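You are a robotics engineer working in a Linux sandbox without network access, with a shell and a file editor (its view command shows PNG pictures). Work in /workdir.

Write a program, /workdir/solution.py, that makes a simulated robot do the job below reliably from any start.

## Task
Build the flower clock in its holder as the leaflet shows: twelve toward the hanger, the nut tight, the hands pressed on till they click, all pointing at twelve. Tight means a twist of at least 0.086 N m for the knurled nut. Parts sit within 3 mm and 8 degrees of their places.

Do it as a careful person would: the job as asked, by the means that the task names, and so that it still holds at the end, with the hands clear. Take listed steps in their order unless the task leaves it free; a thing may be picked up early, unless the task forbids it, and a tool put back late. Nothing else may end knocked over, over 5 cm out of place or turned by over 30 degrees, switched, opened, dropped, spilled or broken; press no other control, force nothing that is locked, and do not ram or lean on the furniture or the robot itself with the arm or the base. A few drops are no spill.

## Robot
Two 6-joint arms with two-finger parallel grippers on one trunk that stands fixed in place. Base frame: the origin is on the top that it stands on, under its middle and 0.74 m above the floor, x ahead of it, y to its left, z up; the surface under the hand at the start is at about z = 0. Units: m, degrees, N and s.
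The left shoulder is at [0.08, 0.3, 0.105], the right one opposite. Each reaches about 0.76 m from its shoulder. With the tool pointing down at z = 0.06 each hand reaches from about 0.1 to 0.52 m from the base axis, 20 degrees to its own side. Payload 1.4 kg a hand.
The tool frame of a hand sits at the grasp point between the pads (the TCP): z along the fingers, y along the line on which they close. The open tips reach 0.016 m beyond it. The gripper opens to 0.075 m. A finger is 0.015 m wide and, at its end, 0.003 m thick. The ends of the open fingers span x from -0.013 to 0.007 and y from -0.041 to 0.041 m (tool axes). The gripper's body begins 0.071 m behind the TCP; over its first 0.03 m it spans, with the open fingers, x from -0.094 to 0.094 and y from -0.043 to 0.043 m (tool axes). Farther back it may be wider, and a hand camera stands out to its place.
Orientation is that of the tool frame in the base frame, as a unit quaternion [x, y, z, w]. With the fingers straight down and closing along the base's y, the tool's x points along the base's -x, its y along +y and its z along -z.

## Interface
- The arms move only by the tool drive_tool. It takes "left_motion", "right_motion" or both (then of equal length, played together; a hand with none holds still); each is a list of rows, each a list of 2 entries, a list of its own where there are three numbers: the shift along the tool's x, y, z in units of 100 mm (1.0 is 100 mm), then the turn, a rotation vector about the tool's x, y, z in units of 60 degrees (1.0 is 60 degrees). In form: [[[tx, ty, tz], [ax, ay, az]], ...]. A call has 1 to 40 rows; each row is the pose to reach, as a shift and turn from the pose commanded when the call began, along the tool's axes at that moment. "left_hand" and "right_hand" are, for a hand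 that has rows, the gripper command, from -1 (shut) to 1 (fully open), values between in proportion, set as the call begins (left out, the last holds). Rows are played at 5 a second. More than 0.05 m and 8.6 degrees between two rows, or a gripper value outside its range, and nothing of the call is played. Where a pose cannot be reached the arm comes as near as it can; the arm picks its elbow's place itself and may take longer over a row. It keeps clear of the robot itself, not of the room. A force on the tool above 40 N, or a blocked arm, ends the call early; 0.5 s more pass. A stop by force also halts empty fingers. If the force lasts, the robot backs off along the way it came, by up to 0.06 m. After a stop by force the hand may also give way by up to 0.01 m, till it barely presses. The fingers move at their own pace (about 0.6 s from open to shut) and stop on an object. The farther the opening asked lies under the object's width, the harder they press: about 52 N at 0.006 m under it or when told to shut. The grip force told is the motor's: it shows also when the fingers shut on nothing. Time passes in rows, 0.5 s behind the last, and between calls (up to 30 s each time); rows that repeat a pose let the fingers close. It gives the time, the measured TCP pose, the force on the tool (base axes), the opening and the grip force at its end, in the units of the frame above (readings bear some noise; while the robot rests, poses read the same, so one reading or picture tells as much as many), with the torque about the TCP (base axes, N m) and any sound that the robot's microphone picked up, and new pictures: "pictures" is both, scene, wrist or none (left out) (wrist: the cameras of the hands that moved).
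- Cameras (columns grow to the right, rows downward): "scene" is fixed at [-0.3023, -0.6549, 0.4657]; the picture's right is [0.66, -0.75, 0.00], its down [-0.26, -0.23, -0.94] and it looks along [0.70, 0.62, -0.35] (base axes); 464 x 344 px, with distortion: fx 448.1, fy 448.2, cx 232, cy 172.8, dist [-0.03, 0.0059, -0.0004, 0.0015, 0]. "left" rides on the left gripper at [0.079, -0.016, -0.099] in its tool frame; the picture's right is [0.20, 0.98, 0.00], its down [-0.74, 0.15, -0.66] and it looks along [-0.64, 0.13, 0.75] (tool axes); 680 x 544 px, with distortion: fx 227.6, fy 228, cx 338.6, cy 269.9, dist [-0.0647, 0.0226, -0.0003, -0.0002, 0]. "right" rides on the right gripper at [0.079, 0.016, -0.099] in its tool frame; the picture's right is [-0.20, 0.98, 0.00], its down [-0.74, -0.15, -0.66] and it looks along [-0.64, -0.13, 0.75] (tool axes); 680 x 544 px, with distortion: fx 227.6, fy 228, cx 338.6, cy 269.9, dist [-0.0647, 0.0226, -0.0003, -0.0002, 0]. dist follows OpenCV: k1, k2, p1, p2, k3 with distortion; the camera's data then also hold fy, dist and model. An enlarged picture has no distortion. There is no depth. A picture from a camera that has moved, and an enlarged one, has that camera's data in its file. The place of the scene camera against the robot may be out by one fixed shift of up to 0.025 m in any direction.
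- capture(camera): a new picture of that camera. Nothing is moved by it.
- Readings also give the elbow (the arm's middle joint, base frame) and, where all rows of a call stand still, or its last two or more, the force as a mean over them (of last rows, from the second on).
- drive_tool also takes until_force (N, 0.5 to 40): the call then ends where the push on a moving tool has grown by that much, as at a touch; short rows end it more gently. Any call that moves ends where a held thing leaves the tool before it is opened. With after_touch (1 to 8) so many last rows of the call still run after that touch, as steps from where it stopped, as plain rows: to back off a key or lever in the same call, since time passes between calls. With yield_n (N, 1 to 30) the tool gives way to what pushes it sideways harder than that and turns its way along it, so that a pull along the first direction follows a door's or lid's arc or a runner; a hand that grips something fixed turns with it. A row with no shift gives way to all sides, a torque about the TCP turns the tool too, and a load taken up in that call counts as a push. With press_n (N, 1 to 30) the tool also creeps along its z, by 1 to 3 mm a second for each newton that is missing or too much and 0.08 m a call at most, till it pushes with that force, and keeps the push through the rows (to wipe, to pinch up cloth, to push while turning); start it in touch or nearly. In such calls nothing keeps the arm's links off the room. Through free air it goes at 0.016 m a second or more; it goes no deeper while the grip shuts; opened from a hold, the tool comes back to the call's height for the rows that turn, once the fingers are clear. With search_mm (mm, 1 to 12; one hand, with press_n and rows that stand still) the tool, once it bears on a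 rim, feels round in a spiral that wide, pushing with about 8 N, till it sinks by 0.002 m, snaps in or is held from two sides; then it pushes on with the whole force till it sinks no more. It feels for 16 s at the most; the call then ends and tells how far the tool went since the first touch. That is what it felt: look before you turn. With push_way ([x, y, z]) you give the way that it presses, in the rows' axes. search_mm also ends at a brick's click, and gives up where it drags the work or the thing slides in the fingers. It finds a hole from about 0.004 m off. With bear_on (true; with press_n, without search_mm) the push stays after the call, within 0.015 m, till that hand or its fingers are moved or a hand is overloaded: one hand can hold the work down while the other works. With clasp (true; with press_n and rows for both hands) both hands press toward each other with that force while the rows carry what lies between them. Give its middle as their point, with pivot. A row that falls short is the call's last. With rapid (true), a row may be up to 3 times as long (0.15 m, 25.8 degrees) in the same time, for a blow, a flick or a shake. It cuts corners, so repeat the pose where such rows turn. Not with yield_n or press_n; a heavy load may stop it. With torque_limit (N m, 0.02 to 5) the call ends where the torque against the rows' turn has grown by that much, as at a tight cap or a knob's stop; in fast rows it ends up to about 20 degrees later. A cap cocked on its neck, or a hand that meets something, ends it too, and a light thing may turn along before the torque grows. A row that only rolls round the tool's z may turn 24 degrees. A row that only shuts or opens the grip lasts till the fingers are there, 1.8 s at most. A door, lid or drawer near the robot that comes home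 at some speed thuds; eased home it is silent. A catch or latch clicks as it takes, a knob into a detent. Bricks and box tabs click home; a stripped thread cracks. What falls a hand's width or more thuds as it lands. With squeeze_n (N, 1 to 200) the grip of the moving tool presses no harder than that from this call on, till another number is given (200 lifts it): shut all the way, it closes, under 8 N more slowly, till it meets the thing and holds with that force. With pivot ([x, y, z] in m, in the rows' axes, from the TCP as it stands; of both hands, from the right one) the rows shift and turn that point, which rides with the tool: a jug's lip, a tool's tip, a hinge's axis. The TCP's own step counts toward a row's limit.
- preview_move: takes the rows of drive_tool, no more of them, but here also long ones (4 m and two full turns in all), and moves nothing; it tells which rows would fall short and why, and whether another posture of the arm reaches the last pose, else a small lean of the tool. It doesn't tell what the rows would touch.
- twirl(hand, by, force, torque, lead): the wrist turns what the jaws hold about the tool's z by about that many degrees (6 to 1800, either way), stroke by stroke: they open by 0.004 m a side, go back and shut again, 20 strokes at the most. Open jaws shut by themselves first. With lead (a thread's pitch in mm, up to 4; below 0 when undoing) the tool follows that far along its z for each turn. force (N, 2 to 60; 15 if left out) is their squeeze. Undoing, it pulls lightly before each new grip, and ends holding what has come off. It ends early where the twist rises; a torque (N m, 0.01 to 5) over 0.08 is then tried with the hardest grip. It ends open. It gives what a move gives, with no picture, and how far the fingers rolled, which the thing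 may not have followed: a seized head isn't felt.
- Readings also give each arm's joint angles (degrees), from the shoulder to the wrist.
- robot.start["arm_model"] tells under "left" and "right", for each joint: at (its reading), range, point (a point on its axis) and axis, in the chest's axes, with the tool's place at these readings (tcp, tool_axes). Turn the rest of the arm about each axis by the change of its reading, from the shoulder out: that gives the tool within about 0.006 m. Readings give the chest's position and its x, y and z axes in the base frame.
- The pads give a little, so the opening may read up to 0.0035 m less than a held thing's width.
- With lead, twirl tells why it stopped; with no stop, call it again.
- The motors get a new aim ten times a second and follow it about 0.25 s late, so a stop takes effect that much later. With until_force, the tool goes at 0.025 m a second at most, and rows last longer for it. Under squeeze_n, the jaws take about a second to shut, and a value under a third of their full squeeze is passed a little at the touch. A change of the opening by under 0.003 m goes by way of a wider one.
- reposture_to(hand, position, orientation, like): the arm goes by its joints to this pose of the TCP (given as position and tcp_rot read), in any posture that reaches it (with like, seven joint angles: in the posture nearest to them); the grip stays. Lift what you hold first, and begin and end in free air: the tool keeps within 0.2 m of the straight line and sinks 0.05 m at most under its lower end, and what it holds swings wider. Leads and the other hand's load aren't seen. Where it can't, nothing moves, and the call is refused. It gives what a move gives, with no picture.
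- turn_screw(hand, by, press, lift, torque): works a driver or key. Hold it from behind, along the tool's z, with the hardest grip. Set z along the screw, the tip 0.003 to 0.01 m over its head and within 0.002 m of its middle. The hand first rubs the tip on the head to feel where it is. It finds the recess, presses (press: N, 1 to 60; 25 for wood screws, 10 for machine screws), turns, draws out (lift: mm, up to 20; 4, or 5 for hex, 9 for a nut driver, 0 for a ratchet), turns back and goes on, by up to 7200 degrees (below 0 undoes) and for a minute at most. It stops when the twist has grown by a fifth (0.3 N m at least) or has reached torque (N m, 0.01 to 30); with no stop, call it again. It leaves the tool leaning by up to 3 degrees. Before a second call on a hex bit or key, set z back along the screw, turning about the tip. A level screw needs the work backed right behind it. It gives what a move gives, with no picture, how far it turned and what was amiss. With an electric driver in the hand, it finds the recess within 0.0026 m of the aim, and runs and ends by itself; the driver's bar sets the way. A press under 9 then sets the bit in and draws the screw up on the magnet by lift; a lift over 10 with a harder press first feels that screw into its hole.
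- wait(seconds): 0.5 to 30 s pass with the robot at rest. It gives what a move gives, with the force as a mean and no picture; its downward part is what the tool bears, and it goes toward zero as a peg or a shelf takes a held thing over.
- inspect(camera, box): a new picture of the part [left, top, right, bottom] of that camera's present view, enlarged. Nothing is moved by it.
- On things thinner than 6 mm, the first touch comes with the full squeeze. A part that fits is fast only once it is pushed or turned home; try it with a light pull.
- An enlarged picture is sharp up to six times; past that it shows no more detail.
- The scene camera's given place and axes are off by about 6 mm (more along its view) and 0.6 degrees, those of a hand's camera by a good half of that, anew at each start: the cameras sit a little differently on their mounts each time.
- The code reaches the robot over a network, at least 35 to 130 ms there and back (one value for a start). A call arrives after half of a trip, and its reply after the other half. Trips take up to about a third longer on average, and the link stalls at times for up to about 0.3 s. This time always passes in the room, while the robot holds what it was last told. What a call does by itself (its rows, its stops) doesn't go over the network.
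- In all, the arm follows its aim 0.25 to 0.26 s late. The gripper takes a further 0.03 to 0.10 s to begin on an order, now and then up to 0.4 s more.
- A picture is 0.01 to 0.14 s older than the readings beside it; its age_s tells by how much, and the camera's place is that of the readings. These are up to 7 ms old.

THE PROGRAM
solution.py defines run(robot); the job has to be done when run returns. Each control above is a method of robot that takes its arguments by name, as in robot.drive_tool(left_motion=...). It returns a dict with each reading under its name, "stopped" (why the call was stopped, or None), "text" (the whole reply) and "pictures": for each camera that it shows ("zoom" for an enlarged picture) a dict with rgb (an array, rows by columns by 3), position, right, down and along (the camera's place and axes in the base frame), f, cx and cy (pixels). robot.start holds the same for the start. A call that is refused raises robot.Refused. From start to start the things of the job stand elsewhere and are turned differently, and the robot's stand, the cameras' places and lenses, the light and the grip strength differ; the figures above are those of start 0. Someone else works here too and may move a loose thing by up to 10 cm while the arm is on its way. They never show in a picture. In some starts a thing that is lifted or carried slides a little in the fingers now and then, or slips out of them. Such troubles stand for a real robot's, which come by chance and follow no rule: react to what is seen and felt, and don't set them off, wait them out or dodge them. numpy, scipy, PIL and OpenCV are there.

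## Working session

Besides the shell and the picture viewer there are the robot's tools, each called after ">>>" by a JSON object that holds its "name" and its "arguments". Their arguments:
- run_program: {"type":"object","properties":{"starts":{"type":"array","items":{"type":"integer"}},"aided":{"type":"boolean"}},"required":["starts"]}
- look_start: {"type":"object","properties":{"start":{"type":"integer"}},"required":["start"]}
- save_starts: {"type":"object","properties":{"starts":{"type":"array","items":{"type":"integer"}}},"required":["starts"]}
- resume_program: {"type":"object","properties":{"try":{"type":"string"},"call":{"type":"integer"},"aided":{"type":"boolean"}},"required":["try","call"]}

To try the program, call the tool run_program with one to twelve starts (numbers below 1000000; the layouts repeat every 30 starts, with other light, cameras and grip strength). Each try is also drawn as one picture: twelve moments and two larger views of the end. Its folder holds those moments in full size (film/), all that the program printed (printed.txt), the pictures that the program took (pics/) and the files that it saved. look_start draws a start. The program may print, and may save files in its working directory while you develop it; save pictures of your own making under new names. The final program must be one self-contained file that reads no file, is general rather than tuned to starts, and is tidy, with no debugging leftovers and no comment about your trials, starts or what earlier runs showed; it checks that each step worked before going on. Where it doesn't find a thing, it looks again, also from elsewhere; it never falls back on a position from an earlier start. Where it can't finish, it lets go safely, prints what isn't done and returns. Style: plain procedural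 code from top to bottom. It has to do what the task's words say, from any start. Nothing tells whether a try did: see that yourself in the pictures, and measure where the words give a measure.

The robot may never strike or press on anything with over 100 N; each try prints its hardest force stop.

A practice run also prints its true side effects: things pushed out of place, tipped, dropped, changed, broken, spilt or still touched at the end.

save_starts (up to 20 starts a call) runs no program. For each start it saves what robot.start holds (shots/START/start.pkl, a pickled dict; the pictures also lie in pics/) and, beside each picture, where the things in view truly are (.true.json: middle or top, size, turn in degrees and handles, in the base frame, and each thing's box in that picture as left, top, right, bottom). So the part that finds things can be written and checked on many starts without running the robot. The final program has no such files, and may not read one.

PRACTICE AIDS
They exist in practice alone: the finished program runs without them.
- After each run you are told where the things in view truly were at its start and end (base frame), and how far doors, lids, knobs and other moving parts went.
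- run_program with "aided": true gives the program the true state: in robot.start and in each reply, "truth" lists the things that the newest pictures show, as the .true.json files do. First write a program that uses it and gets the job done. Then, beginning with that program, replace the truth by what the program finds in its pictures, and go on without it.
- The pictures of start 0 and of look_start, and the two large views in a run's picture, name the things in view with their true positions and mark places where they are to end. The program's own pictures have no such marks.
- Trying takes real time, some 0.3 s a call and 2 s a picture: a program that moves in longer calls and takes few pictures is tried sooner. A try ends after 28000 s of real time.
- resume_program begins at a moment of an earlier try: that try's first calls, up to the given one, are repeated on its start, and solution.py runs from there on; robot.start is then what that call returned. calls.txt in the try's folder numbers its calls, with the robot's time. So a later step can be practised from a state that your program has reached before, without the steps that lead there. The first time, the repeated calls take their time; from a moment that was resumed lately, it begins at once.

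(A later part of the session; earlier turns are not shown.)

```bash
cd /workdir; ls; wc -l src/*.py; cat src/z_run.py
```

```text
bak
dev
pics
runs
shots
solution.py
src
start0
tmp
   340 src/a_geom.py
   202 src/b_shapes.py
   507 src/c_vision.py
   254 src/d_motion.py
   369 src/e_plan.py
   588 src/f_tasks.py
    80 src/z_run.py
  2340 total


# ---------------------------------------------------------------- the job

def begin(robot):
    W.clear()
    W.update({"robot": robot, "read": robot.start, "clicked": None, "last place": {}, "taken": set()})
    start_filter([*FIXTURES, *PARTS])
    start_cameras()
    start_arms()


def done(name):
    return W["clicked"] and sits(name, 8) if name in POINTER else sits(name)


def put_on(name):
    """Puts a part on the clock, and tries again where that goes wrong."""
    W["clicked"] = None
    fit = fit_dial if name == DIAL else fit_hand if name in POINTER else fit_ring
    for _ in range(5):
        try:
            if name not in W["things"]:
                search(name)
            if not done(name):
                fit(name)
            if done(name):
                return
        except Mishap as mishap:
            print(f"Trying again: {mishap}.")
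    raise Unfinished(f"the {name} won't sit as it should")


def put_away(hand):
    """Lays down what a hand still holds: the dial on its stand, other parts on the table."""
    name = held_by(hand)
    if name is None:
        return
    if off_axis(name) < 5 * MM and on_shaft(name)[2, 3] < SHAFT_TIP:
        lift(hand, SHAFT_TIP + 0.012 - on_shaft(name)[2, 3])
    if name == DIAL:
        set_down(hand, name, thing_pose("dial board") @ peg_pose(name))
        return
    for grip in (inv(in_hand(hand, name)), top_grip(name, 0, 10, True)):
        spot = free_spot(hand, name, grip)
        if spot is not None:
            set_down(hand, name, spot @ grip @ in_hand(hand, name))
            return
    raise Unfinished(f"there is no place for the {name}")


def check_hands():
    """Looks once more, with the camera that is over the clock, whether all three hands point at twelve."""
    hand = min(SIDE, key=lambda side: np.linalg.norm(tool_pose(side)[:3, 3] - on_axis(SHAFT_TIP)))
    for name in POINTER:
        study(hand, name, False)
        if not sits(name, 8):
            raise Unfinished(f"the {name} has shifted")


def run(robot):
    begin(robot)
    steps = [(f"putting on the {name}", put_on, name) for name in (HANGER, GASKET, SPACER, DIAL, WASHER, NUT)]
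    steps += [("tightening the nut", screw_nut)]
    steps += [(f"pressing on the {name}", put_on, name) for name in POINTER]
    steps += [("all hands at twelve", check_hands)]
    try:
        survey()
        while steps:
            _, step, *arguments = steps[0]
            step(*arguments)
            steps.pop(0)
    except Unfinished as trouble:
        print(f"Stopped: {trouble}. Not done: {', '.join(step[0] for step in steps)}.")
    for hand in SIDE:
        try:
            put_away(hand)
            park(hand)
        except (Unfinished, Mishap) as trouble:
            print(f"The {hand} hand is not clear: {trouble}.")
```

```bash
cd /workdir; sed -n 1,420p src/f_tasks.py
```

```text
# ---------------------------------------------------------------- looking around

BOARD_OF = {"left": "dial board", "right": "hands board"}
# Where a hand goes to look: heading of the arm toward the middle, distance from its foot, turn of the hand toward the middle
LOOKOUTS = [(0, 0.21, 0), (40, 0.25, 10), (-30, 0.21, -10), (55, 0.27, 35), (20, 0.27, 0), (65, 0.33, 0), (-60, 0.22, -10)]


def see_fixtures(picture):
    """Looks for the large things that stand still; gives those that were found."""
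    standing = [name for name in (*FIXTURES, DIAL) if name in W["things"] and W["things"][name]["on"] not in SIDE]
    return {name for name in standing if see(picture, name, 0.55)}


def look_out(hand, spot):
    if spot[0] > 45:
        park(OTHER[hand])
    travel(hand, posture(hand, *spot), FULL_OPENING)
    picture = wide_picture(hand)
    find_mount(hand, picture)
    see_fixtures(picture)
    return picture


def survey():
    """Finds the boards, the holder and, if it shows, the spacer."""
    for hand in SIDE:
        find_mount(hand, prepared(hand, W["lens"][hand]))
    for turn, spot in enumerate(LOOKOUTS):
        for hand in SIDE:
            wanted = [name for name in (BOARD_OF[hand], "holder") if name not in W["things"]]
            if turn < 2 or wanted or not W["mounted"][hand]:
                picture = look_out(hand, spot)
                for name in wanted:
                    find_fixture(picture, name)
                if turn and SPACER not in W["things"] and all(name in W["things"] for name in FIXTURES):
                    find_loose(picture, SPACER)
    missing = [name for name in FIXTURES if name not in W["things"]] + [f"{hand} fingers" for hand in SIDE if not W["mounted"][hand]]
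    if missing:
        raise Unfinished("not found: " + ", ".join(missing))


def look_for(picture, name):
    """Looks for a part on its peg, on the shaft and lying about."""
    hand, board = picture["hand"], PARTS[name][4]
    if board and in_view(picture, thing_pose(board)[:3, 3]) and not see(picture, board, 0.4):
        find_fixture(picture, board)
    pins = [(board, apply(thing_pose(board), peg_pose(name)[:3, 3]))] if board else []
    pins += [("movement", on_axis(rest_height(name)))] * (name in W["taken"])
    return any(in_view(picture, place) and find_near(hand, name, place, on) for on, place in pins) or find_loose(picture, name)


def search(name):
    """Looks around for a part that isn't where it was thought to be, first near its last place."""
    place = W["last place"].pop(name, np.array([0.25, -0.1, 0])) * [1, 1, 0]
    hands = sorted(SIDE, key=lambda hand: np.linalg.norm(place - arm_base(hand)))
    for hand in hands:
        park(OTHER[hand])
        if watch(hand, ring_points(0.03, ground(place[None])[0] + 0.01, 8, place), 0.22):
            picture = wide_picture(hand)
            see_fixtures(picture)
            if look_for(picture, name):
                return
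    for hand in hands:
        park(OTHER[hand])
        if any(look_for(look_out(hand, spot), name) for spot in LOOKOUTS):
            return
    raise Unfinished(f"the {name} is nowhere to be seen")


def study(hand, name, wide=True):
    """Looks closely at a part; tells whether it was found."""
    if wide:
        picture = wide_picture(hand)
        see_fixtures(picture)
        see(picture, name)
    middle = apply(thing_pose(name), SURFACE[name].mean(0))
    picture = close_picture(hand, middle, np.ptp(SURFACE[name], axis=0).max() + 0.06)
    if is_on(name, "movement"):
        see(picture, "movement")
    return see(picture, name, shifted=True)


def study_shaft(hands, name, wide=True):
    """Looks closely, with one hand's camera or both, at the shaft and at a part over it or on it."""
    pictures = []
    for hand in hands:
        if wide:
            picture = wide_picture(hand)
            if not {"holder", "movement", DIAL} & see_fixtures(picture):
                find_fixture(picture, "holder")
        pictures.append(close_picture(hand, (on_axis(0.08) + apply(thing_pose(name), SURFACE[name].mean(0))) / 2, 0.1))
        for other in (NUT, *POINTER, "movement"):
            if other == "movement" or other != name and is_on(other, "movement"):
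                see(pictures[-1], other)
    return see(pictures[0], name, shifted=True, also=pictures[1:])


# ---------------------------------------------------------------- taking parts

SQUEEZE = 20
FINGER_TIPS = np.array([0, 0, TIP])


def in_hand(hand, name):
    return inv(tool_pose(hand)) @ thing_pose(name)


def on_shaft(name):
    """A part's pose in the movement's frame."""
    return inv(thing_pose("movement")) @ thing_pose(name)


def on_axis(height):
    """The point at a height on the shaft's axis."""
    return apply(thing_pose("movement"), np.array([0, 0, height]))


def clear_rise(name):
    """How far a part has to go up to be free of its peg or of the shaft."""
    return max(0.02, SHAFT_TIP + 0.01 - on_shaft(name)[2, 3]) if is_on(name, "movement") else 0.02


def close_in(hand, name, grip):
    """Brings the open fingers round a part to a millimetre or so; tells whether they got there."""
    point, goal = inv(grip)[:3, 3], thing_pose(name)[:3, 3]
    trim(hand, point, goal, 0.8 * MM, 0.6 * MM, 6)
    for _ in range(2):
        if apply(tool_pose(hand), point)[2] < goal[2] - MM:  # a stretched arm goes down in finer steps than up
            glide(hand, [swung_up(hand, read_joints(hand), 0.008)])
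            sink(hand, point, goal[2], 1)
            trim(hand, point, goal, 0.8 * MM, 3 * MM, 4)
    return np.linalg.norm(apply(tool_pose(hand), point) - goal) < 4.5 * MM


def grasp(hand, name, grip):
    """Closes the fingers on a part from above."""
    rise = clear_rise(name)
    park(OTHER[hand])
    travel(hand, over(hand, thing_pose(name) @ grip, rise + 0.015), open_for(name))
    for height, step in ((HEIGHT[name] + 0.004, 0.008), (MM, 0.004)):
        if not study(hand, name) and shown(hand, name) > 0.4:
            lose(name, "is not where it was")
        if comfort(hand, [thing_pose(name) @ grip], open_for(name), around_part(hand, name, thing_pose(name))) < -0.1:
            raise Mishap(f"the {name} needs another grip")
        move(hand, lifted(thing_pose(name) @ grip, height), step)
    study(hand, name, False)
    if not close_in(hand, name, grip):
        lift(hand, rise)
        raise Mishap(f"the fingers don't get round the {name}")
    if is_on(name, None) and HEIGHT[name] < 3 * MM:
        sink(hand, inv(grip)[:3, 3], thing_pose(name)[2, 3] - 2.5 * MM, 1)
    ease(hand)
    set_opening(hand, 0, SQUEEZE)
    doubt(name, spread(0.5, 0.15, 1.5, 5))
    if not holds(hand, name):
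        set_opening(hand, open_for(name))
        lift(hand, rise)
        lose(name, "was missed by the fingers")
    study(hand, name, False)
    hand_over(name, hand)
    W["taken"].add(name)


def take(hand, name, grip):
    rise = clear_rise(name)
    grasp(hand, name, grip)
    if name in POINTER and W["clicked"]:
        let_go(hand, name)
        raise Mishap(f"the {name} has clicked on as it was gripped")
    lift(hand, rise, 0.005)
    doubt(name, spread(0.15, 0.15, 1.5, 1))


def set_down(hand, name, T):
    """Lays the part in the hand down at a pose."""
    travel(hand, over(hand, T @ inv(in_hand(hand, name)), 0.025))
    see_fixtures(wide_picture(hand))
    move(hand, lifted(T, 5 * MM) @ inv(in_hand(hand, name)), 0.006)
    sink(hand, in_hand(hand, name)[:3, 3], T[2, 3] - 3 * MM, 1.5)
    ease(hand)
    lying = pose((*thing_pose(name)[:2, 3], T[2, 3] if name == DIAL else 0), rz(yaw_of(thing_pose(name))))
    suppose(name, None, lying, spread(3, 0.3, 1.5, 4))
    if name == DIAL:
        withdraw(hand)
    else:
        set_opening(hand, open_for(name))
        lift(hand, 0.03)


def pick(name):
    """Takes a part with a grip that serves for putting it on, by way of the table where that is much easier; gives the hand."""
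    direct, relay = (choose_top_grip(name, thing_pose(name), is_on(name, None), to_clock) for to_clock in (True, False))
    if relay and (direct is None or relay[0] > direct[0] + 0.7):
        _, hand, grip = relay
        take(hand, name, grip)
        put_away(hand)
        direct = choose_top_grip(name, thing_pose(name), True)
    if direct is None:
        raise Mishap(f"there is no way to grip the {name}")
    _, hand, grip = direct
    take(hand, name, grip)
    return hand


# ---------------------------------------------------------------- putting parts on the shaft

def off_axis(name):
    return np.linalg.norm(on_shaft(name)[:2, 3])


def step_of(name):
    """The radius, the foot and the top of the step of the shaft on which a part sits."""
    return SHAFT[1 + list(POINTER).index(name) if name in POINTER else 0]


def entry_height(name):
    return step_of(name)[2]


def rest_height(name):
    """Where a part comes to lie when it is put on."""
    return THREAD_START if name == NUT else SEAT[name]


def twelve():
    """The heading for the hands: midway between the hanger's line and the dial's twelve."""
    return yaw_of(on_shaft(DIAL)) / 2 if is_on(DIAL, "movement") else 0.0


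def sits(name, allowed_turn=5.0):
    """Whether a part is seen to lie on its seat; a clock hand has to agree with both the hanger and the dial."""
    if not is_on(name, "movement"):
        return False
    T = on_shaft(name)
    lines = (0, 2 * twelve()) if name in POINTER else (0,) if name == HANGER else ()
    straight = all(abs(yaw_of(T) - line) < allowed_turn for line in lines)
    slack, droop = (2.5 * MM, 9) if name in POINTER else (2 * MM, 5)
    return straight and off_axis(name) < 2.5 * MM and abs(T[2, 3] - rest_height(name)) < slack and tilt_of(T) < droop


def centre(hand, name, tolerance, tries):
    """Brings the hole of the part in the hand to where the shoulder will lower it onto its step of the shaft."""
    hole = in_hand(hand, name)[:3, 3]
    fall = point_jacobian(hand, read_joints(hand), hole)[:3, SHOULDER]
    goal = on_axis(entry_height(name)) + fall / fall[2] * (on_shaft(name)[2, 3] - entry_height(name))
    trim(hand, hole, goal, tolerance, 5 * MM, tries)


def lower(hand, name, height, push=3.0):
    return sink(hand, in_hand(hand, name)[:3, 3], on_axis(height)[2], push)


def work_down(hand, name, height, push=3.0):
    """Lowers the part in the hand onto its step of the shaft, and wiggles it where it is held up on the step's edge."""
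    for size in (1.5 * MM, 3 * MM, 0):
        if lower(hand, name, height, push) or W["clicked"] or not size:
            return
        if name not in POINTER and on_shaft(name)[2, 3] < entry_height(name) - 2 * MM:
            return
        wiggle(hand, in_hand(hand, name)[:3, 3], size)


def thread(hand, name, yaw):
    """Brings the part in the hand down the shaft and onto its own step.

    The fingers hide most of a pointer from their own camera, so the other hand's camera watches it from the side.
    """
    entry, top, cameras = entry_height(name), SHAFT_TIP + 0.012, [hand]

    def start():
        grip = inv(in_hand(hand, name))
        too_deep = name in POINTER and apply(grip, FINGER[[0, 4]])[:, 2].min() < -2.2 * MM
        if too_deep or placing_comfort(hand, name, grip, yaw, around_clock(hand)) < -0.6:
            put_away(hand)
            raise Mishap(f"the {name} has slid too far in the fingers")
        return swung_up(hand, needed_joints(hand, seat_pose(name, yaw, entry) @ grip), top - entry)

    def lies_below(height, off):
        if not W["clicked"]:
            ease(hand)
            doubt(name, spread(0.15, 0.5, 1.5, 0.5))
            study_shaft(cameras, name, False)
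        return W["clicked"] or on_shaft(name)[2, 3] < height and off_axis(name) < off

    travel(hand, start())
    for attempt in range(4):
        for _ in range(4):
            study_shaft(cameras, name)
            if np.abs(start() - read_joints(hand)).max() < 2.5 and off_axis(name) < 5 * MM:
                break
            glide(hand, [start()], 0.006)
        if name in POINTER and attempt % 2 == 0:
            pointer = apply(thing_pose(name), SURFACE[name][-5:] + [0, 0, MM])
            cameras = [hand] + [OTHER[hand]] * watch(OTHER[hand], pointer, 0.18, 0.5)
            study_shaft(cameras, name)
        centre(hand, name, 0.7 * MM, 6)
        lower(hand, name, entry + 4.5 * MM)
        study_shaft(cameras, name)
        if is_round(name) or abs(yaw_of(on_shaft(name)) - yaw) < 3.5 and (name == HANGER or W["pointer seen"]):
            centre(hand, name, 0.35 * MM, 5)
            work_down(hand, name, max(entry - 3 * MM, rest_height(name)))
            if lies_below(entry - 1.5 * MM, 3 * MM):
                if name not in POINTER or press(hand, name) and lies_below(SEAT[name] + 0.7 * MM, 1.2 * MM):
                    return
        lift(hand, top - on_shaft(name)[2, 3], 0.005)
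    put_away(hand)
    raise Mishap(f"the {name} won't go onto the shaft in this grip")


def press(hand, name):
    """Presses the clock hand in the grip down, harder and harder, till it clicks; False if it points wrong for that."""
    straight = abs(yaw_of(on_shaft(name)) - twelve()) < 5
    for push in (1.5, 3, 5, 8):
        if straight and not W["clicked"]:
            lower(hand, name, SEAT[name] - 5 * MM, push)
    return straight or W["clicked"]


def let_go(hand, name):
    """Leaves a part on the clock and looks how it sits."""
    ease(hand)
    unsure = spread(0.1, 0.3, 0.5, 3) if W["clicked"] else spread(0.3, 0.7, 1.5, 3)
    suppose(name, "movement", pose((0, 0, rest_height(name)), rz(yaw_of(on_shaft(name)))), unsure)
    set_opening(hand, open_for(name))
    lift(hand, SHAFT_TIP + 0.012 - min(rest_height(name), 0.085))
    if not study(hand, name):
        lose(name, "is not on its seat")


def fit_ring(name):
    hand = pick(name)
    yaw = best_placing(hand, name, inv(in_hand(hand, name)))[2]
    thread(hand, name, yaw)
    if rest_height(name) < 0.065:
        move(hand, seat_pose(name, yaw, SEAT[name] + 5 * MM) @ inv(in_hand(hand, name)), 0.004)
        study_shaft([hand], name, False)
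    lower(hand, name, rest_height(name) + max(DIP[name], 0) * MM + 0.5 * MM, 1.5)
    let_go(hand, name)


def press_again(name):
    """Grips a clock hand that lies loose on its step high on the hub, and presses it."""
    choice = choose_top_grip(name, thing_pose(name), False)
    if choice is None:
        raise Unfinished(f"there is no way to grip the {name}")
    _, hand, grip = choice
    W["clicked"] = None
    grasp(hand, name, lifted(grip, 0.8 * MM))
    pressed = press(hand, name)
    let_go(hand, name)
    if pressed and W["clicked"] is None:  # a click that falls between two calls isn't heard
        W["clicked"] = on_shaft(name)[2, 3] < SEAT[name] + 0.8 * MM


def fit_hand(name):
    if W["clicked"]:
        raise Unfinished(f"the {name} has clicked on askew")
    if sits(name):
        press_again(name)
    else:
        hand = pick(name)
        thread(hand, name, twelve())
        let_go(hand, name)


# ---------------------------------------------------------------- the dial

def study_dial(hand):
    """Tells whether the dial was found."""
    see_fixtures(wide_picture(hand))
    picture = close_picture(hand, thing_pose(DIAL)[:3, 3], 0.19)
    see(picture, "holder")
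    see(picture, DIAL, shifted=True)
    read_dial(picture)
    return see(picture, DIAL)


def pinch_dial(hand, pinch):
    """Takes the dial off its stand by the rim."""
    grip = side_grip(*pinch)
    park(OTHER[hand])
    travel(hand, needed_joints(hand, thing_pose(DIAL) @ grip @ pose((0, 0, -0.04))), pinch_opening(pinch[-1]))
    if not {DIAL, "dial board"} & see_fixtures(wide_picture(hand)):
        picture = wide_picture(OTHER[hand])
        if in_view(picture, thing_pose(DIAL)[:3, 3]) and not {DIAL, "dial board"} & see_fixtures(picture):
            lose(DIAL, "is not where it was")
    move(hand, thing_pose(DIAL) @ grip)
    see_fixtures(wide_picture(hand))
    trim(hand, inv(grip)[:3, 3], thing_pose(DIAL)[:3, 3], 3 * MM, 1.5 * MM)
    ease(hand)
    set_opening(hand, 0, 6)
    set_opening(hand, 0, 40)
    T = in_hand(hand, DIAL)
    up = np.array([0, np.sign(T[1, 2]), 0])
    R = cv2.Rodrigues(np.cross(T[:3, 2], up))[0] @ T[:3, :3]
    suppose(DIAL, hand, pose(T[:3, 3] * [1, 0, 1] - up * HEIGHT[DIAL] / 2, R), spread(2, 1.5, 2.5, 1.5))
    W["taken"].add(DIAL)
    lift(hand, 0.025, 0.012)


def withdraw(hand):
    """Lets go of the dial's rim."""
    set_opening(hand, 0.01, 6)
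    back = tool_pose(hand)[:3, 2] * [-1, -1, 0]
    move(hand, pose(0.04 * back / np.linalg.norm(back)) @ tool_pose(hand))


def lay_dial(hand, pinch):
    """Puts the dial on the shaft while the other hand's camera watches."""
    helper = OTHER[hand]

    def aim(height):
        R = thing_pose("movement")[:3, :3] @ side_grip(*pinch)[:3, :3]
        return pose(on_axis(height) - R @ in_hand(hand, DIAL)[:3, 3], R)

    def look():
        see_fixtures(wide_picture(hand))
        see(close_picture(hand, on_axis(0.075), 0.1), "movement")
```

```bash
cd /workdir; sed -n 420,600p src/f_tasks.py
```

```text
        see(close_picture(hand, on_axis(0.075), 0.1), "movement")
        return study_dial(helper)

    travel(hand, needed_joints(hand, aim(SHAFT_TIP + 0.018)))
    if not watch(helper, apply(thing_pose(DIAL), np.vstack([ring_points(0.055, 0.003, 12), ring_points(0.003, 0.003, 4)]))):
        raise Unfinished(f"the {helper} hand has no place to look from")
    for _ in range(4):
        for _ in range(4):
            if not (look() or look()):
                lose(DIAL, "is not seen in the fingers")
            if off_axis(DIAL) < MM and on_shaft(DIAL)[2, 3] < SHAFT_TIP + 0.014:
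                break
            trim(hand, in_hand(hand, DIAL)[:3, 3], on_axis(SHAFT_TIP + 0.008), 0.7 * MM, 4 * MM)
        lower(hand, DIAL, 0.085, 1.5)
        look()
        if off_axis(DIAL) < 2.5 * MM and on_shaft(DIAL)[2, 3] < 0.089:
            centre(hand, DIAL, 0.4 * MM, 5)
            work_down(hand, DIAL, DIAL_RELEASE + 2 * MM, 2)
            doubt(DIAL, spread(0.5, 0.5, 1.5, 1))
            if study_dial(helper) and off_axis(DIAL) < 2.5 * MM and on_shaft(DIAL)[2, 3] < 0.0785:
                break
        move(hand, aim(SHAFT_TIP + 0.012), 0.008)
    else:
        raise Unfinished("the dial won't go onto the shaft")
    ease(hand)
    suppose(DIAL, "movement", pose((0, 0, SEAT[DIAL]), rz(yaw_of(on_shaft(DIAL)))), spread(0.4, 0.5, 1.0, 2))
    withdraw(hand)
    if not study_dial(helper):
        lose(DIAL, "is not on its seat")


def fit_dial(name):
    choice = None if is_on(name, None) else choose_side_grip()
    if choice is None:
        raise Unfinished("there is no way to grip the dial")
    _, hand, taking, putting = choice
    pinch_dial(hand, taking)
    lay_dial(hand, putting)


# ---------------------------------------------------------------- turning the nut and the dial

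NUT_OPENING, DIAL_OPENING = 0.03, 0.07
SNUG, TIGHT = 0.1, 0.125  # N m at which a stroke ends
DIAL_LEAD = 2.5  # degrees by which the nut drags the dial along as it is tightened


def about_shaft(turner, turn, height):
    """The tool with its finger tips round the shaft at a height, turned from its middle heading."""
    R = downward(turner["middle"] + turn, turner["lean"])
    return thing_pose("movement") @ pose((0, 0, height), R) @ pose((0, 0, -TIP - 0.5 * MM))


def choose_turner():
    """The hand, its lean, its middle heading and the half width of its strokes for turning about the shaft."""
    options = []
    for hand in SIDE:
        around = surroundings(hand, ["movement", *PARTS], True)
        for lean in (0, 5, 10):
            turner = {"hand": hand, "lean": lean, "middle": 0}
            turner["middle"] = min(range(-180, 180, 5), key=lambda turn: facing_cost(hand, about_shaft(turner, turn, 0.075)))
            for half in (90, 60, 30):
                poses = [about_shaft(turner, turn, z) for turn in range(-half, half + 1, 30) for z in (SEAT[WASHER], 0.085)]
                room = comfort(hand, poses, DIAL_OPENING, around)
                if room > 0:
                    far = np.linalg.norm(thing_pose("movement")[:2, 3] - arm_base(hand)[:2])
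                    options.append((half / 30 + min(room, 1.5) - far - lean / 25, dict(turner, half=half)))
    if not options:
        raise Unfinished("neither hand can turn about the shaft")
    return max(options, key=lambda o: o[0])[1]


def swing(turner, turn, height, pace=8.0, **options):
    """Turns the tool about the shaft, by pace degrees a row; gives why it stopped early, or None."""
    hand = turner["hand"]
    T = inv(thing_pose("movement")) @ tool_pose(hand)
    start = [wrap(yaw_of(T) + 180 - turner["middle"]), apply(T, FINGER_TIPS)[2] - 0.5 * MM]
    ways = np.linspace(start, [turn, height], int(abs(turn - start[0]) / (2 * pace - 2)) + 2)[1:]
    return glide(hand, [needed_joints(hand, about_shaft(turner, *way)) for way in ways], 0.03, pace, **options)


def dial_turn(hand):
    """By how much the dial's twelve is off the hanger's line, as a hand over the shaft sees it."""
    doubt(DIAL, spread(0.1, 0, 0.2, 1))
    picture = wide_picture(hand)
    read_dial(picture)
    see_fixtures(picture)
    return yaw_of(on_shaft(DIAL))


def turn_dial(turner, goal, allowed_miss, pushes):
    """Turns the dial with the tips of the open fingers pressed on it; tells whether it had to be turned."""
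    hand, top, turned = turner["hand"], SEAT[WASHER], False
    for push in pushes:
        by = np.clip(goal - dial_turn(hand), -2 * turner["half"], 2 * turner["half"])
        if abs(by) < allowed_miss:
            break
        set_opening(hand, DIAL_OPENING)
        swing(turner, -by / 2, top + 8 * MM)
        dial_turn(hand)
        sink(hand, FINGER_TIPS, on_axis(top - 2 * MM)[2], 1.5)
        swing(turner, by / 2, top, 2.0, press_n=push)
        lift(hand, 0.01)
        displace(DIAL, pose(R=rz(by * (abs(by) > 30))))
        turned = True
    if turned:
        set_opening(hand, NUT_OPENING)
    return turned


def nut_height(hand, expected):
    """Looks how far down the nut is."""
    suppose(NUT, "movement", pose((0, 0, expected)), spread(0.05, 0.7, 0.1, 0.1))
    picture = close_picture(hand, on_axis(0.08), 0.09)
    see(picture, "movement")
    see(picture, NUT)
    return float(np.clip(on_shaft(NUT)[2, 3], SEAT[NUT], THREAD_START))


def nut_stroke(turner, half, squeeze, pace, limit):
    """One clockwise stroke on the nut; tells whether its twist reached the limit."""
    hand, height = turner["hand"], on_shaft(NUT)[2, 3]
    swing(turner, half, height + 3 * MM)
    height = nut_height(hand, height)
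    trim(hand, FINGER_TIPS, on_axis(height + 2.5 * MM), 1.2 * MM, 1.5 * MM, 5)
    set_opening(hand, 0, squeeze)
    gripped, fall = holds(hand, NUT), PITCH * half / 180
    stopped = gripped and swing(turner, -half, height + 2.5 * MM - fall, pace, torque_limit=limit)
    ease(hand)
    set_opening(hand, NUT_OPENING)
    if gripped and not stopped:
        displace(NUT, pose((0, 0, max(-fall, SEAT[NUT] - on_shaft(NUT)[2, 3]))))
    return "torque" in str(stopped)


def tighten(turner):
    if not any(nut_stroke(turner, 30, 200, 3.0, TIGHT) for _ in range(5)):
        raise Unfinished("the nut won't get tight")


def screw_nut():
    """Runs the nut down, sets the dial's twelve toward the hanger, and tightens the nut."""
    turner = choose_turner()
    hand, half = turner["hand"], turner["half"]
    park(OTHER[hand])
    travel(hand, over(hand, about_shaft(turner, 0, 0.082), 0.02), NUT_OPENING)
    dial_turn(hand)
    move(hand, about_shaft(turner, 0, 0.082))
    turn_dial(turner, DIAL_LEAD, 10, (2, 2, 4, 4))
    aligned = False
    for _ in range(22 * 90 // half):
        snug = nut_stroke(turner, half, 40, 8.0, SNUG)
        left = on_shaft(NUT)[2, 3] - SEAT[NUT]
        if snug and left < 3 * MM:
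            break
        if left < 2.2 * MM and not aligned:
            turn_dial(turner, DIAL_LEAD, 2, (2, 4, 7))
            aligned = True
    else:
        raise Unfinished("the nut won't run down")
    tighten(turner)
    for _ in range(3):
        if abs(dial_turn(hand)) > 4 and turn_dial(turner, DIAL_LEAD / 2, 1.5, (7, 14)):
            tighten(turner)
    swing(turner, 0, 0.08)
    lift(hand, 0.025)
    if not study(hand, NUT) or on_shaft(NUT)[2, 3] > SEAT[NUT] + 3 * MM:
        raise Unfinished("the nut is not down on the washer")
    suppose(NUT, "movement", pose((0, 0, SEAT[NUT])), spread(0.1, 0.3, 0.2, 0.1))
```

```bash
cd /workdir; cat src/d_motion.py; cat dev/s2.py; cat dev/build.py
```

```text
# ---------------------------------------------------------------- moving the arms

SHOULDER = 1
SHOULDER_STIFFNESS = 1.4  # N m for a degree
SMALLEST_STEP = np.array([0.1, 0.2, 0.2, 0.12, 0.1, 0.15])  # what a sticking joint can be moved by


def start_arms():
    W["command"] = {hand: read_joints(hand) for hand in SIDE}
    W["drag"] = {hand: np.array([0.4, 1.0, 0.55, 0.7, 0.7, 0.85]) for hand in SIDE}


def grip_command(width):
    return float(np.clip(2 * width / FULL_OPENING - 1, -1, 1))


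def as_rows(hand, path):
    """The robot's rows for joint angles; a turn counts on past 180 degrees."""
    back, rows, turn = inv(forward(hand, W["command"][hand])), [], np.zeros(3)
    for q in path:
        step = to_vector(back @ forward(hand, q))
        other_way = step[3:] * (1 - 2 * np.pi / max(np.linalg.norm(step[3:]), 1e-9))
        turn = min(step[3:], other_way, key=lambda t: np.linalg.norm(t - turn))
        rows.append([(step[:3] * 10).tolist(), (turn / DEG / 60).tolist()])
    return {hand + "_motion": rows}


def held_by(hand):
    return next((name for name, thing in W["things"].items() if thing["on"] == hand), None)


def open_for(name):
    return 0.02 if name == DIAL else 2 * RADIUS[name] + 0.014


def holds(hand, name):
    """Whether the fingers stand as far apart as the part is wide."""
    return abs(opening(hand) - (0 if name == DIAL else 2 * RADIUS[name] - MM)) < 3.5 * MM


def lose(name, why, hand=None):
    """Gives up what was thought of a part's place, and opens the hand that should have held it."""
    W["last place"][name] = thing_pose(name)[:3, 3]
    del W["things"][name]
    if hand:
        set_opening(hand, open_for(name))
    raise Mishap(f"the {name} {why}")


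def play(hand, path, width=None, **options):
    """Commands joint angles row by row; gives why the robot stopped early, or None."""
    if width is not None:
        options[hand + "_hand"] = grip_command(width)
    for first in range(0, len(path), 40):
        piece = path[first:first + 40]
        reply = call("drive_tool", **as_rows(hand, piece), **options)
        W["command"][hand] = np.array(piece[-1], float)
        stopped = reply["stopped"] or ("out of reach" if "out of reach" in reply["text"] else None)
        if stopped or "press_n" in options:
            regain(hand)
        load = held_by(hand)
        if load and (not holds(hand, load) or "left the tool" in str(stopped)):
            lose(load, "slipped out of the fingers", hand)
        if stopped:
            return stopped
    return None


def allowed(hand, corners, objection="fall short"):
    """Whether the robot itself sees nothing against a way."""
    rows = in_rows(hand, corners, 0.04, 10)
    rows = [rows[i] for i in np.unique(np.linspace(0, len(rows) - 1, 40).round().astype(int))]
    try:
        return objection not in call("preview_move", **as_rows(hand, rows))["text"]
    except W["robot"].Refused:
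        return False


def in_rows(hand, corners, step=0.03, turn=7.0):
    """Rows along straight lines in joint space, from the present command through the corners."""
    rows, q = [], W["command"][hand]
    for corner in corners:
        corner = np.clip(corner, LOW + 0.3, HIGH - 0.3)
        poses = [forward(hand, q + (corner - q) * t) for t in np.linspace(0, 1, 7)]
        hops = np.array([to_vector(inv(a) @ b) for a, b in zip(poses, poses[1:])])
        n = 6 * max(np.linalg.norm(hops[:, :3], axis=1).max() / step, np.linalg.norm(hops[:, 3:], axis=1).max() / DEG / turn)
        n = int(np.ceil(max(n, np.abs(corner - q).max() / 10, 1)))
        rows += [q + (corner - q) * (k + 1) / n for k in range(n)]
        q = corner
    return rows


def stand(hand, rows=1, **options):
    return play(hand, [W["command"][hand]] * rows, **options)


def set_opening(hand, width, squeeze=200):
    stand(hand, 4 if squeeze == 200 else 7, width=width, squeeze_n=squeeze)


def regain(hand):
    """Sets the robot's command to where the arm is, so that both it and this program know it."""
    q = np.clip(read_joints(hand), LOW + 0.5, HIGH - 0.5)
    T = forward(hand, q)
    try:
        call("reposture_to", hand=hand, position=T[:3, 3].tolist(),
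             orientation=Rotation.from_matrix(T[:3, :3]).as_quat().tolist(), like=np.insert(q, 2, 0).tolist())
    except W["robot"].Refused:
        if np.abs(W["command"][hand] - q).max() < 3:
            return
    W["command"][hand] = q


def glide(hand, corners, step=0.01, turn=None, **options):
    """Moves through joint readings, each joint's command running ahead by as much as its friction holds it back."""
    q, drag = read_joints(hand), W["drag"][hand]
    path = []
    for corner in corners:
        way = corner - q
        lead = np.where(np.abs(way) > SMALLEST_STEP, np.sign(way) * drag, 0)
        path += [q + lead] * (not path) + [corner + lead]
        q = corner
    start = in_rows(hand, path[:1])
    before, W["command"][hand] = W["command"][hand], start[-1]
    rows = start + in_rows(hand, path[1:], step, turn or min(7.0, 400 * step))
    W["command"][hand] = before
    stopped = play(hand, rows + rows[-1:], **options)
    lag = (W["command"][hand] - read_joints(hand)) * np.sign(way)
    if not stopped:
        drag += 0.25 * np.where(np.abs(way) > 1, np.clip(lag, 0.2, 1.6) - drag, 0)
    return stopped


def needed_joints(hand, T):
    q = joints_for(hand, T)
    if joint_room(q) < -3:
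        raise Unfinished(f"the {hand} arm can't reach where it has to go")
    return np.clip(q, LOW + 1, HIGH - 1)


def move(hand, T, step=0.008, **options):
    """A straight move of the tool to a true pose."""
    here = tool_pose(hand)
    way = to_vector(inv(here) @ T)
    n = int(max(np.linalg.norm(way[:3]) / 0.025, np.linalg.norm(way[3:]) / DEG / 12)) + 1
    corners = [joints_for(hand, here @ to_pose(way * (k + 1) / n)) for k in range(n - 1)]
    return glide(hand, [q for q in corners if joint_room(q) > 0] + [needed_joints(hand, T)], step, **options)


def point_jacobian(hand, q, point):
    """How a point on the tool shifts, and the tool turns, for one degree of each joint."""
    T = forward(hand, q)
    columns = []
    for e in np.eye(6):
        moved = forward(hand, q + 0.01 * e)
        columns.append(np.r_[apply(moved, point) - apply(T, point), to_vector(moved @ inv(T))[3:]] / 0.01)
    return np.stack(columns, 1)


def fine_joints(hand, point):
    """The three joints that place a point best: the shoulder and the wrist while the tool points down."""
    if tool_pose(hand)[2, 2] < -0.5:
        return [SHOULDER, 3, 4]
    J = point_jacobian(hand, read_joints(hand), point)[:3]
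    return max(([0, 2, 3], [0, 2, 4], [0, 3, 4], [2, 3, 4]), key=lambda joints: np.linalg.svd(J[:, joints])[1][-1])


def trim(hand, point, goal, across=0.3 * MM, up=1.0 * MM, tries=14):
    """Brings a point of the tool to a goal with a few joints, while friction holds the others still.

    The shoulder sticks hardest, so its smallest steps are made with short pulses.
    """
    joints, drag = fine_joints(hand, point), W["drag"][hand]
    pulse = 1.8 * drag[SHOULDER]
    for attempt in range(tries + 1):
        q = read_joints(hand)
        miss = goal - apply(tool_pose(hand, q), point)
        level, centred = abs(miss[2]) < up, np.hypot(miss[0], miss[1]) < across
        if level and centred or attempt == tries or np.linalg.norm(miss) > 0.025:
            return level and centred
        J = point_jacobian(hand, q, point)[:3]
        used = [j for j in joints if j != SHOULDER or not level]
        rows = slice(0, len(used))
        way = np.zeros(6)
        way[used] = np.linalg.lstsq(J[rows][:, used], miss[rows], rcond=None)[0]
        way = np.clip(way, -3, 3)
        moving = np.abs(way) * np.linalg.norm(J, axis=0) > 0.5 * across
        ahead = (W["command"][hand] - q) * np.sign(way)
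        lead = np.maximum(0.75 * drag + 0.9 * np.abs(way), np.minimum(ahead, 2 * drag) + 0.6 * np.abs(way) + 0.02)
        command = q + np.where(moving, np.sign(way) * lead, 0)
        if moving[SHOULDER] and abs(way[SHOULDER]) < 0.6:
            command[SHOULDER] = q[SHOULDER]
            kick = command + np.eye(6)[SHOULDER] * np.sign(way[SHOULDER]) * (pulse + 1.2 * abs(way[SHOULDER]))
            play(hand, np.clip([kick, command], LOW + 0.3, HIGH - 0.3))
            gone = (read_joints(hand) - q)[SHOULDER] / way[SHOULDER]
            pulse = np.clip(pulse + (0.17 if gone < 0.3 else -0.2 if gone > 1.5 else 0), 1, 3.2)
        else:
            play(hand, in_rows(hand, [command]))


def ease(hand):
    """Takes the strain off the joints without moving them."""
    play(hand, in_rows(hand, [read_joints(hand)]))


def sink(hand, point, height, push=3.0):
    """Lowers a point of the tool to a height with the shoulder alone; False if it is held up before that."""
    drag, command = W["drag"][hand][SHOULDER], read_joints(hand)
    for _ in range(12):
        q = read_joints(hand)
        rate = -point_jacobian(hand, q, point)[2, SHOULDER]
        left = (apply(tool_pose(hand, q), point)[2] - height) / rate
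        if left * rate < 0.4 * MM:
            return True
        ahead = W["command"][hand][SHOULDER] - q[SHOULDER]
        most = drag + 0.3 + push * rate / DEG / SHOULDER_STIFFNESS
        if ahead > most - 0.05:
            return False
        command[SHOULDER] = q[SHOULDER] + min(max(ahead, 0.8 * drag) + max(0.7 * left, 0.15), most)
        if play(hand, in_rows(hand, [command], 0.006)):
            return False
    return False


def wiggle(hand, point, size):
    """Leads a point of the tool round a widening spiral, while the shoulder keeps its push."""
    q = read_joints(hand)
    joints = [j for j in fine_joints(hand, point) if j != SHOULDER]
    steps = np.linalg.inv(point_jacobian(hand, q, point)[:len(joints), joints])[:, :2]
    q[SHOULDER] = W["command"][hand][SHOULDER]
    rows = np.tile(q, (25, 1))
    for k, a in enumerate(np.arange(24) * 45 + 20):
        out, onward = (steps @ rz(a)[:2, :2]).T
        rows[k, joints] += size * (k + 1) / 24 * out + 0.85 * W["drag"][hand][joints] * np.sign(onward)
    play(hand, np.clip(rows, LOW + 0.3, HIGH - 0.3))


def swung_up(hand, q, rise):
    """Joint readings at which the shoulder alone has raised the tool."""
    return q + np.eye(6)[SHOULDER] * rise / point_jacobian(hand, q, np.zeros(3))[2, SHOULDER]


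def over(hand, T, rise):
    """Joint readings straight above a pose, or else where the shoulder swings the tool up from it."""
    q = joints_for(hand, lifted(T, rise))
    return q if joint_room(q) > 1 else swung_up(hand, needed_joints(hand, T), rise)


def lift(hand, rise, step=0.008):
    if joint_room(joints_for(hand, lifted(tool_pose(hand), rise))) > 1:
        move(hand, lifted(tool_pose(hand), rise), step)
    else:
        glide(hand, [swung_up(hand, read_joints(hand), rise)], step)

_lose=lose
def lose(name,why,hand=None):
    log('MISHAP',name,why); tr(name); _lose(name,why,hand)
_put_on=put_on
def put_on(name):
    W['heard']=''
    try: _put_on(name)
    finally: log('STEP',name,name in W['things'] and rel(name),repr(W['heard'])); tr(name)
    if name in (SPACER,NUT): checkpoint(SHORT(name))
_nut_stroke=nut_stroke
def nut_stroke(turner,*a):
    r=_nut_stroke(turner,*a); log('   STROKE',a,r,f"q6 {read_joints(turner['hand'])[5]:.0f}",rel(NUT)); tr(NUT,DIAL); return r
_screw_nut=screw_nut
def screw_nut():
    try: _screw_nut()
    finally: log('STEP screw',rel(NUT),rel(DIAL)); tr(NUT,DIAL)
    checkpoint('tight')
_let_go=let_go
def let_go(hand,name):
    _let_go(hand,name); tr(name)
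_press_again=press_again
def press_again(name):
    log('PRESS_AGAIN',name,rel(name)); tr(name); _press_again(name); log('PUSHED',W['heard'],W['clicked'],rel(name)); tr(name)
watch=traced(watch)
def _minit(self,*a): log('RETRY',*a); Exception.__init__(self,*a)
Mishap.__init__=_minit
_Unf=Unfinished.__init__
def _init(self,*a): log('UNFINISHED',*a); Exception.__init__(self,*a)
Unfinished.__init__=_init
_run=run
def run(robot):
    DEV['keep']=True
    def job():
        _run(robot); log('END'); 
        tr(*POINTER,DIAL,HANGER)
        if all(sits(n,8) for n in POINTER) and W['clicked']: print('ALL SIT',[DEV['truth'][n]['yaw']+90 for n in (DIAL,*POINTER)])
    guarded(job)
"""python3 dev/build.py [devscript]  -> solution.py (with dev hooks + optional script), always dev/prog.py (plain)"""
import sys,glob
src=''.join(open(f).read() for f in sorted(glob.glob('/workdir/src/*.py')))
open('/workdir/dev/prog.py','w').write(src)
if len(sys.argv)>1:
    if sys.argv[1]=='final': out=src
    else:
        out=src+'\n\n'+open('/workdir/dev/hooks.py').read()
        if sys.argv[1]!='dev': out+='\n\n'+open(sys.argv[1]).read()
    compile(out,'solution.py','exec')
    open('/workdir/solution.py','w').write(out)
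print('built',len(src.splitlines()),'lines')
```

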